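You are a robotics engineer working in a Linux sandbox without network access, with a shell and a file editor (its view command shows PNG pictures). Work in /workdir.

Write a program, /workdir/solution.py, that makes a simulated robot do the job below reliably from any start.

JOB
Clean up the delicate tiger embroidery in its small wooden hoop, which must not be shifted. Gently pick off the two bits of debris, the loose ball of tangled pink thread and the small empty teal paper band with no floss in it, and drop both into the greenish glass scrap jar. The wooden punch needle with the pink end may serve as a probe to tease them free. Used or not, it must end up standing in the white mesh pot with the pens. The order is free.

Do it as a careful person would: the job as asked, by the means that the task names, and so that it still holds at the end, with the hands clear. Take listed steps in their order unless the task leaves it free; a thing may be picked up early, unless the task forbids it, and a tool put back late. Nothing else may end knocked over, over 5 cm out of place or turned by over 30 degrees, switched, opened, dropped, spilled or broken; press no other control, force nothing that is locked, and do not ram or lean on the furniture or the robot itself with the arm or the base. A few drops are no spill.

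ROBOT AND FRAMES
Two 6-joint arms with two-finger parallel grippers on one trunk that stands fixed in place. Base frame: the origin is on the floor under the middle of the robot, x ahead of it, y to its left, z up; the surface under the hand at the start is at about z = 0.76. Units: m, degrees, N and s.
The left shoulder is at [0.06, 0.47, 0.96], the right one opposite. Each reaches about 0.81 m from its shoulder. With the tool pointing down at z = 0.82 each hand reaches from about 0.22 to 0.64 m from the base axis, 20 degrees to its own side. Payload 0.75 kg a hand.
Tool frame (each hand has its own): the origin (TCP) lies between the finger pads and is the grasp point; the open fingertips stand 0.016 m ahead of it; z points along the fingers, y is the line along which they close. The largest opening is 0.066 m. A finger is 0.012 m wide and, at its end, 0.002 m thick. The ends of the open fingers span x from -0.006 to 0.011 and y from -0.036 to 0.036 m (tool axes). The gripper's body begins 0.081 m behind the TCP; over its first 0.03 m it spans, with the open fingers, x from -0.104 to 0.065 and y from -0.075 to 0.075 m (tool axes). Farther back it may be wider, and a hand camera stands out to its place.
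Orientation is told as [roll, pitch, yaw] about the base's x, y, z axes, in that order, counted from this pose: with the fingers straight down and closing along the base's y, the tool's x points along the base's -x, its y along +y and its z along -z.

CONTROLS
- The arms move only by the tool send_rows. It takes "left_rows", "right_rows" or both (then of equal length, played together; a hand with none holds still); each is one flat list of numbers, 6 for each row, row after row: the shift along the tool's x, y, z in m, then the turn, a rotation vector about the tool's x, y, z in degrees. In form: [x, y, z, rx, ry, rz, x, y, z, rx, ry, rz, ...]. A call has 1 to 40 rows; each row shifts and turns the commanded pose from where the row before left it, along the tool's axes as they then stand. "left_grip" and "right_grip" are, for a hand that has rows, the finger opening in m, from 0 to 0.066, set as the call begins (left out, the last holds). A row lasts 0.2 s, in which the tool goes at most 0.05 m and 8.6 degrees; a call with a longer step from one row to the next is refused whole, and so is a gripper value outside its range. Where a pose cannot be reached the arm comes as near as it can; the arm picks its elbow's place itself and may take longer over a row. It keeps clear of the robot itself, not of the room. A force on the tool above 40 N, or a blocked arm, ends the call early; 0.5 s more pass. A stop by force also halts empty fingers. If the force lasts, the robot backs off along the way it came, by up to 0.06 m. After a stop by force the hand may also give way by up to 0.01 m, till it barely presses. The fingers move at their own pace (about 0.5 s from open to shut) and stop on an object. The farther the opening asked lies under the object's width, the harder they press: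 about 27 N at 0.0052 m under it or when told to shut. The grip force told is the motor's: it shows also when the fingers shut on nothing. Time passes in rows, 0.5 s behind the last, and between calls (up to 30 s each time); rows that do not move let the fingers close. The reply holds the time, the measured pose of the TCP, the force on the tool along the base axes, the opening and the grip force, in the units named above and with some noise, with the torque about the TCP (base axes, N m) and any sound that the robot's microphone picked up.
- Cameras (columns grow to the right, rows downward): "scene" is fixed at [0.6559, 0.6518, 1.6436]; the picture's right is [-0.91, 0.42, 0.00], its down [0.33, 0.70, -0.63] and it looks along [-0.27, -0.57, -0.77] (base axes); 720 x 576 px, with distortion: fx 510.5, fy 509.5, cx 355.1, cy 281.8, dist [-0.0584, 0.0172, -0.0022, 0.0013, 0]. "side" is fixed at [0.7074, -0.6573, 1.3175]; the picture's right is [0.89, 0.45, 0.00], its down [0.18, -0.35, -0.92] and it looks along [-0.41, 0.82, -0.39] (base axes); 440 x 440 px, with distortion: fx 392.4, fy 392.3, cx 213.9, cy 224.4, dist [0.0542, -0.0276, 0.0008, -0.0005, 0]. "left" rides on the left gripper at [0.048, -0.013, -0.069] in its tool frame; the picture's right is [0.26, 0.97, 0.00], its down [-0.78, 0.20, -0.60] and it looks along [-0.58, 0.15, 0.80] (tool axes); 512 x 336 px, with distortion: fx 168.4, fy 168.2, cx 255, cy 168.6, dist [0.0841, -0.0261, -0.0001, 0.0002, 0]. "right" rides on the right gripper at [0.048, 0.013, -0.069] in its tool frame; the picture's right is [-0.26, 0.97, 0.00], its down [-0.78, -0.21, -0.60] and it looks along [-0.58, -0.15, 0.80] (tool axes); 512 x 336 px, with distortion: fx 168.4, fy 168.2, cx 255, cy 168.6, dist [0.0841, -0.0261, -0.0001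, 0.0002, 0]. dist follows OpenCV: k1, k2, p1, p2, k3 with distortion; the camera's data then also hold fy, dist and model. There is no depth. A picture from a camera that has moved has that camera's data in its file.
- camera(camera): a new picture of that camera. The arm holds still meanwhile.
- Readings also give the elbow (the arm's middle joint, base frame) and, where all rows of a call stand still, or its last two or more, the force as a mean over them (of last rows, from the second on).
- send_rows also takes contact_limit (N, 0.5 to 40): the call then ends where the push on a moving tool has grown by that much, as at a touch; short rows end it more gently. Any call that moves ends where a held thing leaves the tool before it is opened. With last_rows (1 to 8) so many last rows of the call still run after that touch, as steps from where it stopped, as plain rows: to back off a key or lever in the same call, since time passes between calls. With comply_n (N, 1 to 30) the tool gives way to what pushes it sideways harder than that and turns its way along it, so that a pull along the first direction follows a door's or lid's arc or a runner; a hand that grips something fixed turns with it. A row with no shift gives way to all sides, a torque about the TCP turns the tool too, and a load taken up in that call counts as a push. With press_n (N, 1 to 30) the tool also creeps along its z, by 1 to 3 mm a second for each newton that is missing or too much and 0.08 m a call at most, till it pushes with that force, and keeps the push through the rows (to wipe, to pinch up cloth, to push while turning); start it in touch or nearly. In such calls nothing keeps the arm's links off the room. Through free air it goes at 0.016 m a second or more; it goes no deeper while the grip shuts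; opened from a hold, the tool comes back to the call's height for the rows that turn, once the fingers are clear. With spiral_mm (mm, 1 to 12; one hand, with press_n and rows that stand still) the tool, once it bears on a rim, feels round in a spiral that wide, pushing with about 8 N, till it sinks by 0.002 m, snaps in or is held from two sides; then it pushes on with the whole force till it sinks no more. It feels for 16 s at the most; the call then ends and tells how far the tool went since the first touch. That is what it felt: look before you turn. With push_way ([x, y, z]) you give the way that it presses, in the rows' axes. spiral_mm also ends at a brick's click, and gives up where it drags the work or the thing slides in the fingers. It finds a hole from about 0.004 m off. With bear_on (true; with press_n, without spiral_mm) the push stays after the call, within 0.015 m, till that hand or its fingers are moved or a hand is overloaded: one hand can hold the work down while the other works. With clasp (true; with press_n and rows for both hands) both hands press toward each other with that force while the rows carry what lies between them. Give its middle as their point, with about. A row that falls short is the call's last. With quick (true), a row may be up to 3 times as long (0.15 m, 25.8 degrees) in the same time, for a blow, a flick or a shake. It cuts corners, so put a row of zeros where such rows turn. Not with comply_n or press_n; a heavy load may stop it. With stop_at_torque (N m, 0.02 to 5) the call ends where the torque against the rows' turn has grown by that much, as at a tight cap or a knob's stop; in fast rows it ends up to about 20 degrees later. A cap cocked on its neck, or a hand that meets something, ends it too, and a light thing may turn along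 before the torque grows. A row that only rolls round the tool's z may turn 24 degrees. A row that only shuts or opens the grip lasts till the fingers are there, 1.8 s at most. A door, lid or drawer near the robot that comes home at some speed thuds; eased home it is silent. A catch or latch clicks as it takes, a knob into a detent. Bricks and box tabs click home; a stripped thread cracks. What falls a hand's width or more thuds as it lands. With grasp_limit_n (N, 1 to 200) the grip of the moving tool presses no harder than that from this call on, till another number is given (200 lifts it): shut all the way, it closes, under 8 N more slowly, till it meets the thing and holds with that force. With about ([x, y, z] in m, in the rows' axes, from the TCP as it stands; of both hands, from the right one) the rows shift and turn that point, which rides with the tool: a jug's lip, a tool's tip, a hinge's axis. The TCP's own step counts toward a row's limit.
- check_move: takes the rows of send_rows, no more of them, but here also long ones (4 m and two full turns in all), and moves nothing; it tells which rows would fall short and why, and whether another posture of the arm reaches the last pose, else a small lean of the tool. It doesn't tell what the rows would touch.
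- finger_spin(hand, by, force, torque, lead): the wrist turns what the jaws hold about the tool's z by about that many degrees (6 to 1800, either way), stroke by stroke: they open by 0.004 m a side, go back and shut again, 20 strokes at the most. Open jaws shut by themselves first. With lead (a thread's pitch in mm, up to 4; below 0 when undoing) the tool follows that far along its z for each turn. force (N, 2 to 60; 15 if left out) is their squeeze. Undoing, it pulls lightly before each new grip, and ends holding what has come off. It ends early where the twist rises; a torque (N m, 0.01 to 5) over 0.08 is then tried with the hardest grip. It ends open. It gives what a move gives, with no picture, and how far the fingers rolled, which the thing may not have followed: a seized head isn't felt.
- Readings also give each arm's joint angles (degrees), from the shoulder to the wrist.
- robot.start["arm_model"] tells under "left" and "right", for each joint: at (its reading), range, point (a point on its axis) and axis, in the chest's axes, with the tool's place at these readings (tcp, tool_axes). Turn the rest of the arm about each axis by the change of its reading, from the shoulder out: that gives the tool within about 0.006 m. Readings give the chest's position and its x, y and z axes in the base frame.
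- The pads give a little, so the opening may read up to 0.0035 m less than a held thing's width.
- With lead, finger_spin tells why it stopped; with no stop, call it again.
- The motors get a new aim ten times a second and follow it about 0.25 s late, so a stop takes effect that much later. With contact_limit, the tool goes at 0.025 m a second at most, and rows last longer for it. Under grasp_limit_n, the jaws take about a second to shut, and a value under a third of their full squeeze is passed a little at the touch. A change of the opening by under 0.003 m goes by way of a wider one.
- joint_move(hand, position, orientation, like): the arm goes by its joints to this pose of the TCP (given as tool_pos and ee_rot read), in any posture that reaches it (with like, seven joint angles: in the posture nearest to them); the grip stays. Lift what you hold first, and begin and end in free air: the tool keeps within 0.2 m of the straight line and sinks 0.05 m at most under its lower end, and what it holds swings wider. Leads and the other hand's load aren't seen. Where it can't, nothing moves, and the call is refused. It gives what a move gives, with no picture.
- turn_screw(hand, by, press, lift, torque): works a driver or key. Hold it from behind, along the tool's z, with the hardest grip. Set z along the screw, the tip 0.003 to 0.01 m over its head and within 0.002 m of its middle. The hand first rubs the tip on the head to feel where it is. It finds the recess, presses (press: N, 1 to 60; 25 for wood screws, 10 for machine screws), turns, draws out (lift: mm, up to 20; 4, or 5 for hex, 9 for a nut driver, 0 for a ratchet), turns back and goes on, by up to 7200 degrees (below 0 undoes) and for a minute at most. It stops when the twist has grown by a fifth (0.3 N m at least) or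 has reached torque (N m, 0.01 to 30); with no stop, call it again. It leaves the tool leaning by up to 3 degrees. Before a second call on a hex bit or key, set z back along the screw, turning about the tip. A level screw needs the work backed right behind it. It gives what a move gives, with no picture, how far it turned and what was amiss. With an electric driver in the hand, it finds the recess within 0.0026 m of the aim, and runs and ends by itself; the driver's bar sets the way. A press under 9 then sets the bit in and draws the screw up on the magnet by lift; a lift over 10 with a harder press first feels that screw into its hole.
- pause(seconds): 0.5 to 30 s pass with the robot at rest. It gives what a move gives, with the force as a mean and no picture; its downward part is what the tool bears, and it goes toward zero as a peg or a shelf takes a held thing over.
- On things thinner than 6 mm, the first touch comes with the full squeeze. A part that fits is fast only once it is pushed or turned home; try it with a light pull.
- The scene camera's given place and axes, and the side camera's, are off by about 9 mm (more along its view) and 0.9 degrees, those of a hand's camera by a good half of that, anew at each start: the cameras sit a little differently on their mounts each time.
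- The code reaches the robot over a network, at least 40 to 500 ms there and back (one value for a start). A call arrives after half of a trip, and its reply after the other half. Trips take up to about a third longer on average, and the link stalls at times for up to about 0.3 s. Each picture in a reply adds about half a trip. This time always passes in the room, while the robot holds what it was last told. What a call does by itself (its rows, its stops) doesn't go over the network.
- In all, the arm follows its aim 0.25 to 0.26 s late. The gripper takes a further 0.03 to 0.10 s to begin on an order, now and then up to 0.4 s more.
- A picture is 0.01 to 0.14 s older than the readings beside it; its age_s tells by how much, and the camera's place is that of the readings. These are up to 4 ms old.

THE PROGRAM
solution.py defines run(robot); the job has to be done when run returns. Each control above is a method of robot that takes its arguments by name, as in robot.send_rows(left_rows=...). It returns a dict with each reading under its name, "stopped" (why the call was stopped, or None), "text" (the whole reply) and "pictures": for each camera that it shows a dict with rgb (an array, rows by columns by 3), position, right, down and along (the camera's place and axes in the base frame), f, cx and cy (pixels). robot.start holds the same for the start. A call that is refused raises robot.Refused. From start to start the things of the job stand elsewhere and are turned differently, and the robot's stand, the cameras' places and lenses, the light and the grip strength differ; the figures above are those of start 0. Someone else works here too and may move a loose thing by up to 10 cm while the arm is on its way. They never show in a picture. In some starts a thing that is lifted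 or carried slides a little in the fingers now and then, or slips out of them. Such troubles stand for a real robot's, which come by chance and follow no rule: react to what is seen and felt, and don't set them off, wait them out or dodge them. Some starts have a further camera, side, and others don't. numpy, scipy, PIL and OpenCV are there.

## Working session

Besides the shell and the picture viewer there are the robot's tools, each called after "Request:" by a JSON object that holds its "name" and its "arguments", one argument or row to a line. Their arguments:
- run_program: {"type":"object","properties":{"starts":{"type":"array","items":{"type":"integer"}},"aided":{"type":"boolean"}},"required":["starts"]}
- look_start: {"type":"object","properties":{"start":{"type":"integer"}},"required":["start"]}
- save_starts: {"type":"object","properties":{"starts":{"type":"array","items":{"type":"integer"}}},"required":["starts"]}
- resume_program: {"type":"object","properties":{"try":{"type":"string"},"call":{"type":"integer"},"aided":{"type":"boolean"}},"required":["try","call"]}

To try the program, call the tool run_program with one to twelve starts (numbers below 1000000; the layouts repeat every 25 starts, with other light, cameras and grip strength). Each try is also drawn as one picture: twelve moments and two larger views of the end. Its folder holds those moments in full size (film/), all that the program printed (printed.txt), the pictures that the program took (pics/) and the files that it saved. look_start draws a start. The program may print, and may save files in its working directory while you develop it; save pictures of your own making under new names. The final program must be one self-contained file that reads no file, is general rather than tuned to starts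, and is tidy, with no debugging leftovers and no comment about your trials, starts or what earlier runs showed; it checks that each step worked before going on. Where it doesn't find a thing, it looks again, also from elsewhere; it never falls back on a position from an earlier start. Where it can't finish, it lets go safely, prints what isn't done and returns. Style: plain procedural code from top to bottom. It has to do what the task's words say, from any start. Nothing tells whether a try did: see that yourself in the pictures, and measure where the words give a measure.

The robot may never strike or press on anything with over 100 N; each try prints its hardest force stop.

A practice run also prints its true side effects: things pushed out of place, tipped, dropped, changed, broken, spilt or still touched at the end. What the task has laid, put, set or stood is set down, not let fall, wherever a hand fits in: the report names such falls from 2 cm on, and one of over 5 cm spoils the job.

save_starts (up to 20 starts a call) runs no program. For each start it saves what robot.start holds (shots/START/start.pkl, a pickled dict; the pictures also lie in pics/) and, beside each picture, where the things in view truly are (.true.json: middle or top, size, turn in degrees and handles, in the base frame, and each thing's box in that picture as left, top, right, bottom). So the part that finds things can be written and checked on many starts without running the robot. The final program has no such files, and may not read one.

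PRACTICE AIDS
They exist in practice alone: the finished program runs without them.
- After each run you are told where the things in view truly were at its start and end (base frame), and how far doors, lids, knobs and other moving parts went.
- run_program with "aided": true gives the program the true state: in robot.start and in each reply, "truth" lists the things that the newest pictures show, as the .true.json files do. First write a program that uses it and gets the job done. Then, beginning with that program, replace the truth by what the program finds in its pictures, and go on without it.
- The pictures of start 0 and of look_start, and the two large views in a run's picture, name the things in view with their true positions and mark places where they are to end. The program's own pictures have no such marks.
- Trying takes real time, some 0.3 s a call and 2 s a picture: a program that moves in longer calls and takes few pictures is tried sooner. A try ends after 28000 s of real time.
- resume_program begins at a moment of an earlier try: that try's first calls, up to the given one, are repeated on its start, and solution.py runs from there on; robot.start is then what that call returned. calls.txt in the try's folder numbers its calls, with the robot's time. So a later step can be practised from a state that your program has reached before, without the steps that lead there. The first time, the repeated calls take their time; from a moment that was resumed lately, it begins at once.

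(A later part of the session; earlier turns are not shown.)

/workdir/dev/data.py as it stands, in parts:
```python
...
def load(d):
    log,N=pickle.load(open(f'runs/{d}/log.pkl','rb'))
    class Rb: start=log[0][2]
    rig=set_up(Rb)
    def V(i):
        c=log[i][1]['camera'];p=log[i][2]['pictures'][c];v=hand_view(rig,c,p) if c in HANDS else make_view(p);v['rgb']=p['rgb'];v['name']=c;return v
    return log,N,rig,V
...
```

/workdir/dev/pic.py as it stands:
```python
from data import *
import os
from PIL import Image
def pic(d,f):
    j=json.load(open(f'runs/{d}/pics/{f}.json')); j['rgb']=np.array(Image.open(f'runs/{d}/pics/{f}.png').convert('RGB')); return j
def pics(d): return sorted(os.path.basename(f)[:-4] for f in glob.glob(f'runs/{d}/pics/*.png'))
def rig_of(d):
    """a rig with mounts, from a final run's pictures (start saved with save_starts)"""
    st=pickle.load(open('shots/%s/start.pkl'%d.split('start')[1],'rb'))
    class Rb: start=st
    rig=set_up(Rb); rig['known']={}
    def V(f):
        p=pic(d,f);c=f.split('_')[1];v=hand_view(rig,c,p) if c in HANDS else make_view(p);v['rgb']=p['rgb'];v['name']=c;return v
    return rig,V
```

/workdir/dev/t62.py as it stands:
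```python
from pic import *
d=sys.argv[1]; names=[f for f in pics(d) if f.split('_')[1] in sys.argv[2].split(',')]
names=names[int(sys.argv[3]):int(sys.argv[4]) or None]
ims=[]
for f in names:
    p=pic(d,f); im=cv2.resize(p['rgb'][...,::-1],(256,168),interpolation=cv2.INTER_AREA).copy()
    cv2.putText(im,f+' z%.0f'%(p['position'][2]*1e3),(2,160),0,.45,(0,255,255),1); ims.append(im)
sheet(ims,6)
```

View /workdir/out/a.png

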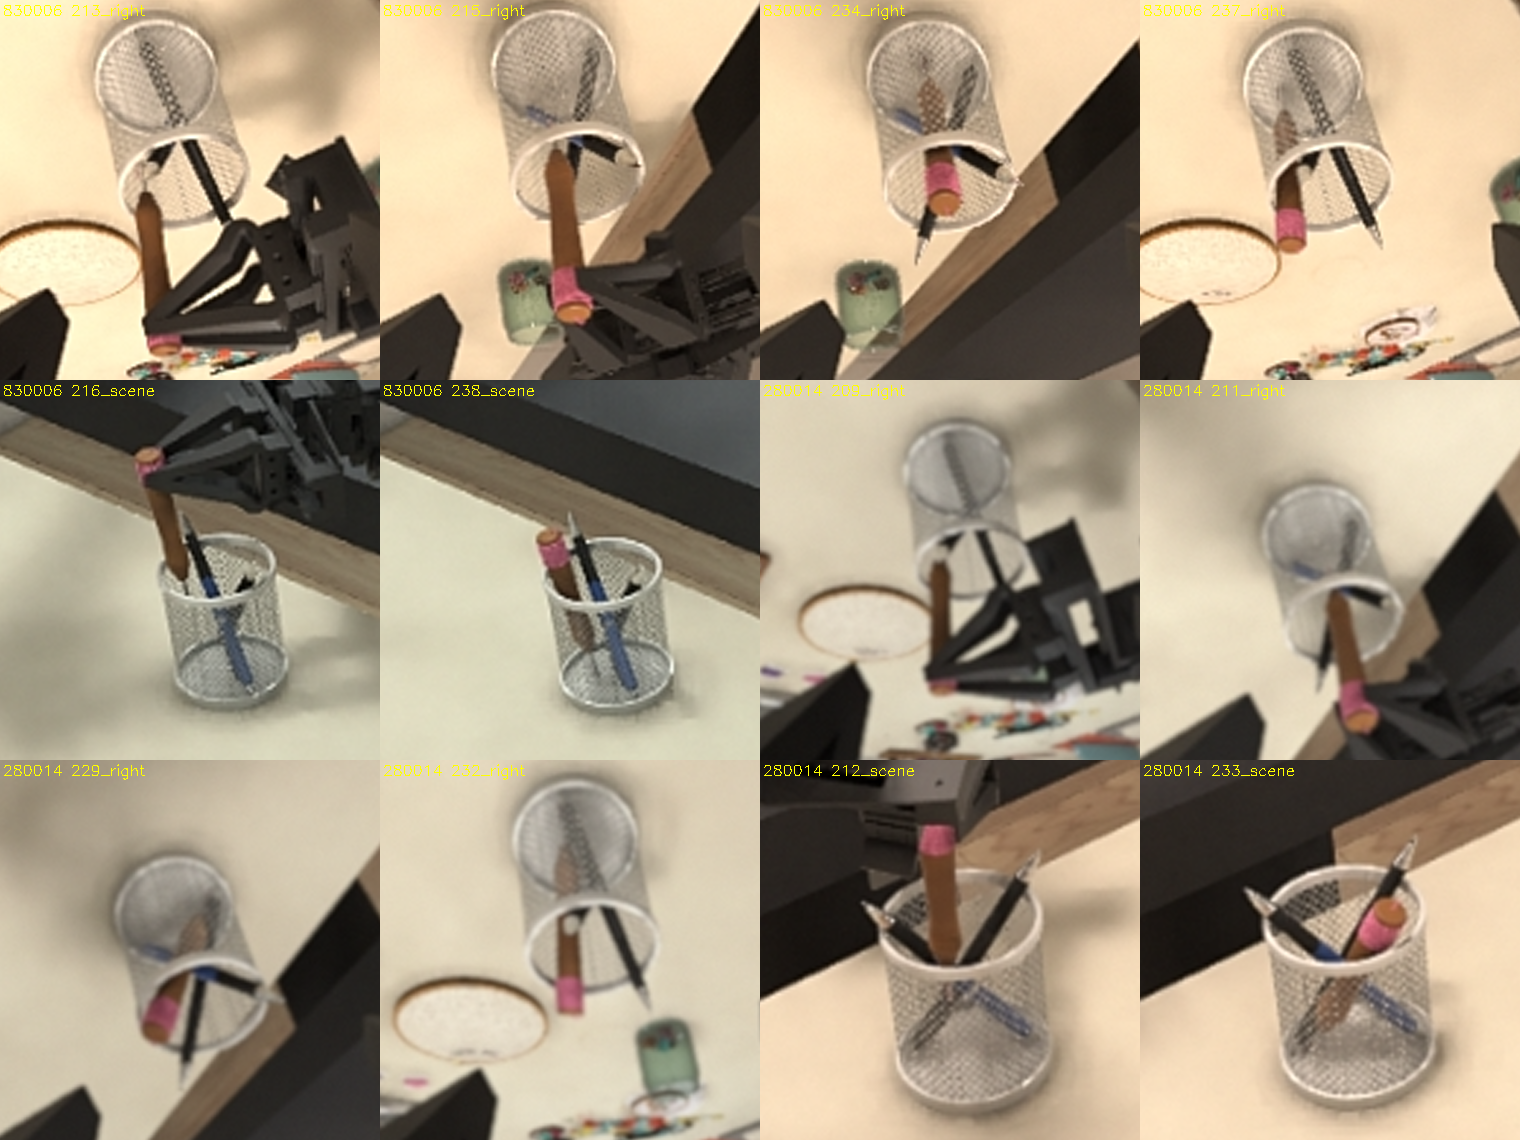

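```bash
cd /workdir; cat > dev/t64.py <<'E'
import glob,json,os,numpy as np
for d in sorted(glob.glob('runs/05[12]_*')):
    s=''
    for f in sorted(glob.glob(d+'/pics/*.json')):
        n=os.path.basename(f)[:-5]; c=n.split('_')[1]
        if n.startswith('000') or c not in('left','right'): continue
        p=json.load(open(f))['position']
        k='H' if p[0]>.52 and p[1]>.2 else ('R' if c=='right' else 'l')
        s+=k
    import itertools
    print(d[5:].ljust(17),' '.join(k+str(len(list(g))) for k,g in itertools.groupby(s)))
E
python3 dev/t64.py; cmp solution.py runs/052_start390024/solution.py && cmp solution.py runs/051_start1101/solution.py && echo same; grep -n -i -E "open\(|pickle|truth|note\(|debug|trial|imwrite|print\(" solution.py; grep -n "#" solution.py
```

```text
051_start10615    H11 l4 H11 l4 R3 l4 R8
051_start1101     H11 l4 H11 l4 R3 l4 R8
051_start11816    H11 l4 H11 l4 R3 l4 R8
051_start13018    l1 H10 l4 H11 l4 R3 l5 R8
051_start14219    H11 l4 H11 l4 R3 l4 R8
051_start2303     H11 l4 H11 l4 R4 l4 R9
051_start3504     H11 l4 H11 l4 R3 l4 R10
051_start4707     l1 H10 l4 H11 l4 R3 l4 R8
051_start5909     H12 l4 H11 l4 R3 l5 R8
051_start7010     H11 l4 H11 l4 R3 l4 R8
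051_start8212     H11 l4 H11 l4 R3 l4 R8
051_start9413     H11 l4 H11 l4 R3 l4 R8
052_start150021   l1 H10 l4 H11 l4 R8 l8
052_start170011   H11 l5 H11 l4 R3 l4 R8
052_start260022   H11 l5 H10 l4 R3 l5 R8
052_start280014   H11 l4 H11 l4 R3 l4 R8
052_start370023   H11 l4 H11 l4 R3 l5 R8
052_start390024   H11 l4 H11 l4 R3 l4 R8
052_start480017   l2 H15 l11 H19 l6 R9 l11
052_start590000   H11 l5 H10 l4 R3 l4 R8
052_start610002   H12 l4 H11 l4 R8 l8
052_start720005   H15 l4 H11 l4 R3 l4 R8
052_start830006   H11 l4 H11 l4 R4 l4 R8
052_start940008   H11 l4 H11 l4 R3 l4 R8
same
1199:        print("The job was broken off:", reason)
1204:    print("Not done: " + "; ".join(to_do.values()) + "." if to_do else "Done.")
22:# Round things: image to search in, image to measure in, least contrast, least rating, and rings as
23:# (radius, height, is a line). A ring that is no line is an edge at which the image falls outward.
35:BULK = {"hoop": (0.054, 0.013), "jar": (JAR_RADIUS, JAR_TOP), "pot": (0.052, 0.128)}  # radius and height to keep out of
37:# The punch needle: radius by distance from its pink end.
43:# Debris: colour, height of its middle, least and most area from above, and the force of the pinch.
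51:# The gripper in tool axes: the fingertips' edge, and the slopes of a finger's two visible edges.
56:# The arms: links, usable joint ranges, and how far a joint's command runs ahead of it, falling and rising.
71:# ---------------------------------------------------------------- geometry
108:# ---------------------------------------------------------------- pictures
211:# ---------------------------------------------------------------- finding things
425:# ---------------------------------------------------------------- the arms
669:# ---------------------------------------------------------------- looking
776:# ---------------------------------------------------------------- the debris
956:# ---------------------------------------------------------------- the needle
1179:# ---------------------------------------------------------------- the job
```

```bash
cd /workdir; python3 dev/t62.py 052_start480017 left 1 55
```

```text
(no output)
```

View /workdir/out/a.png

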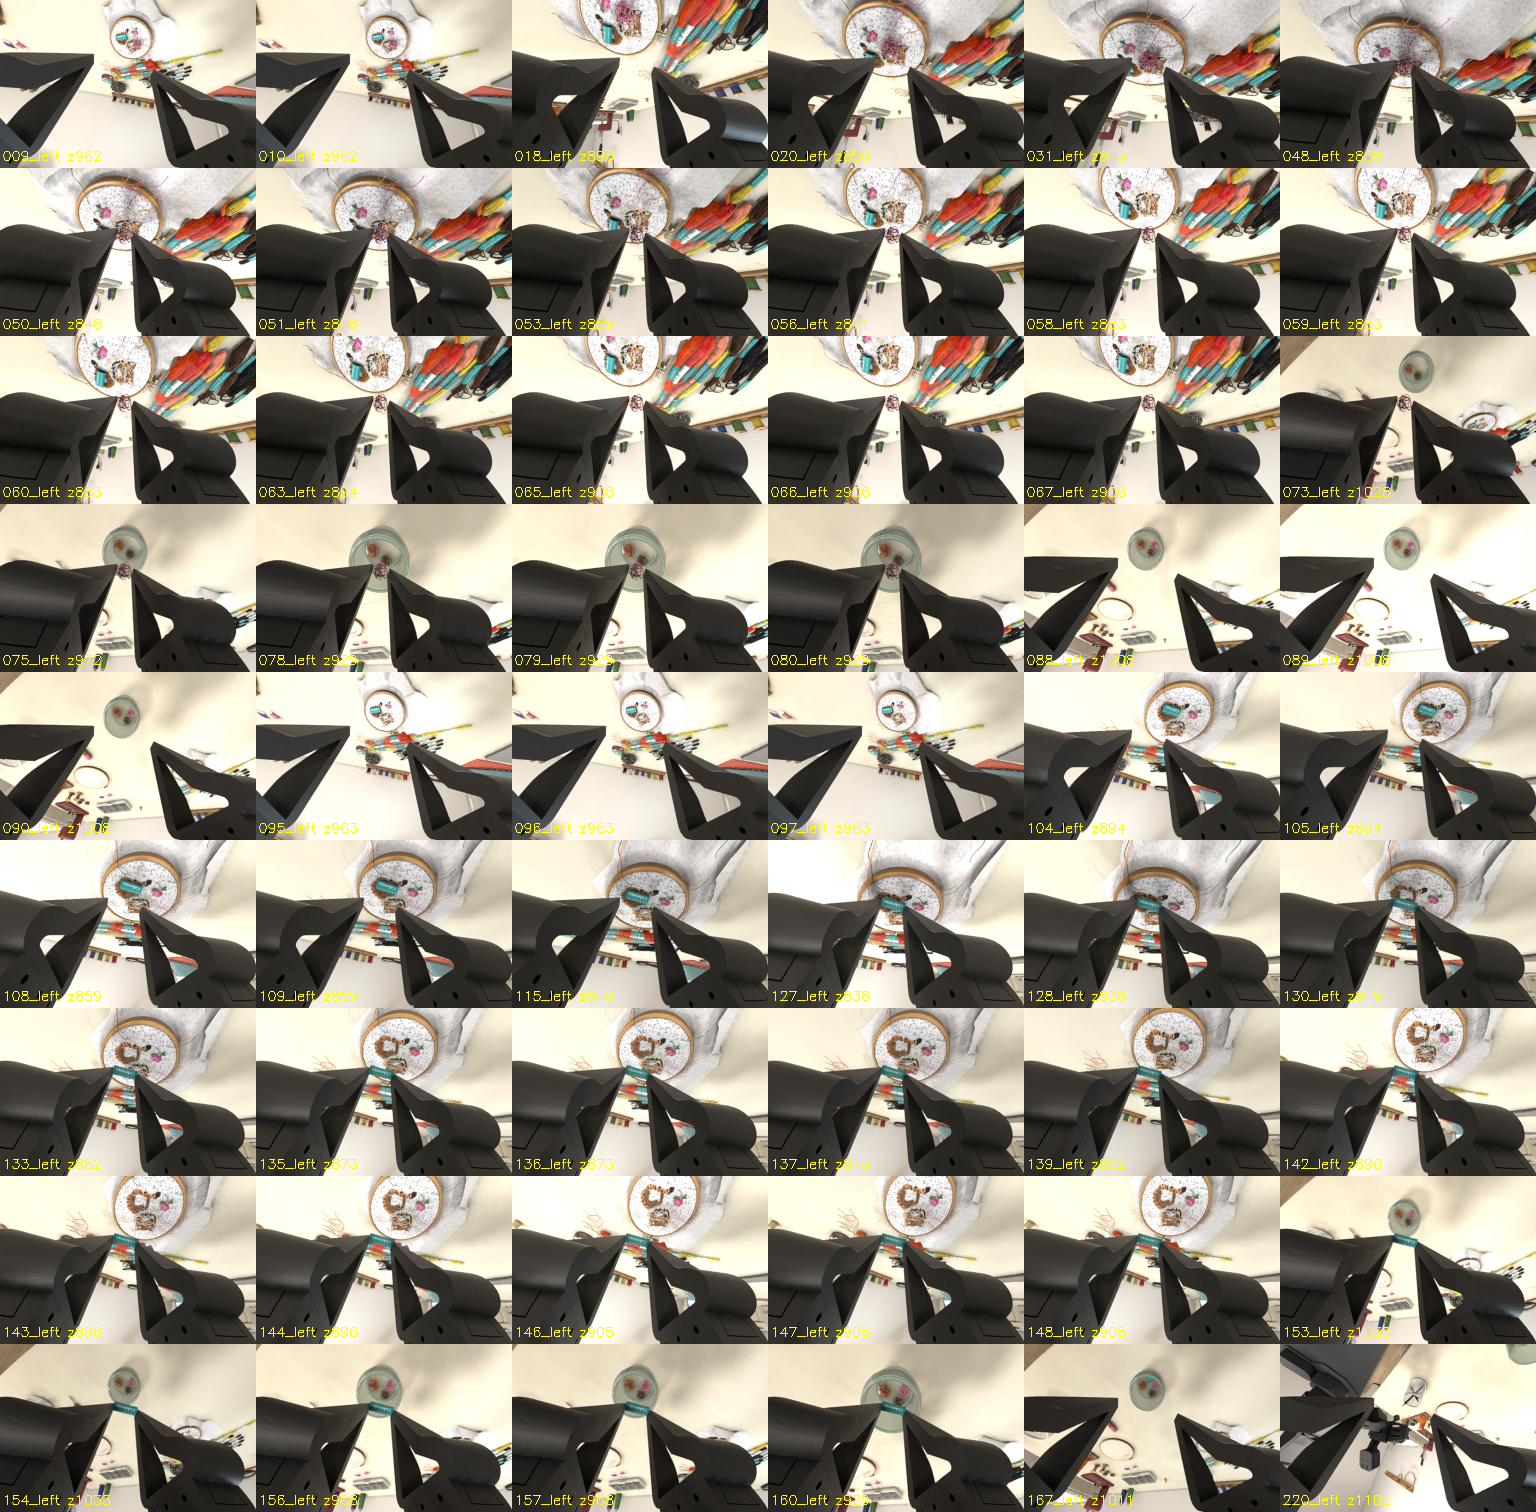

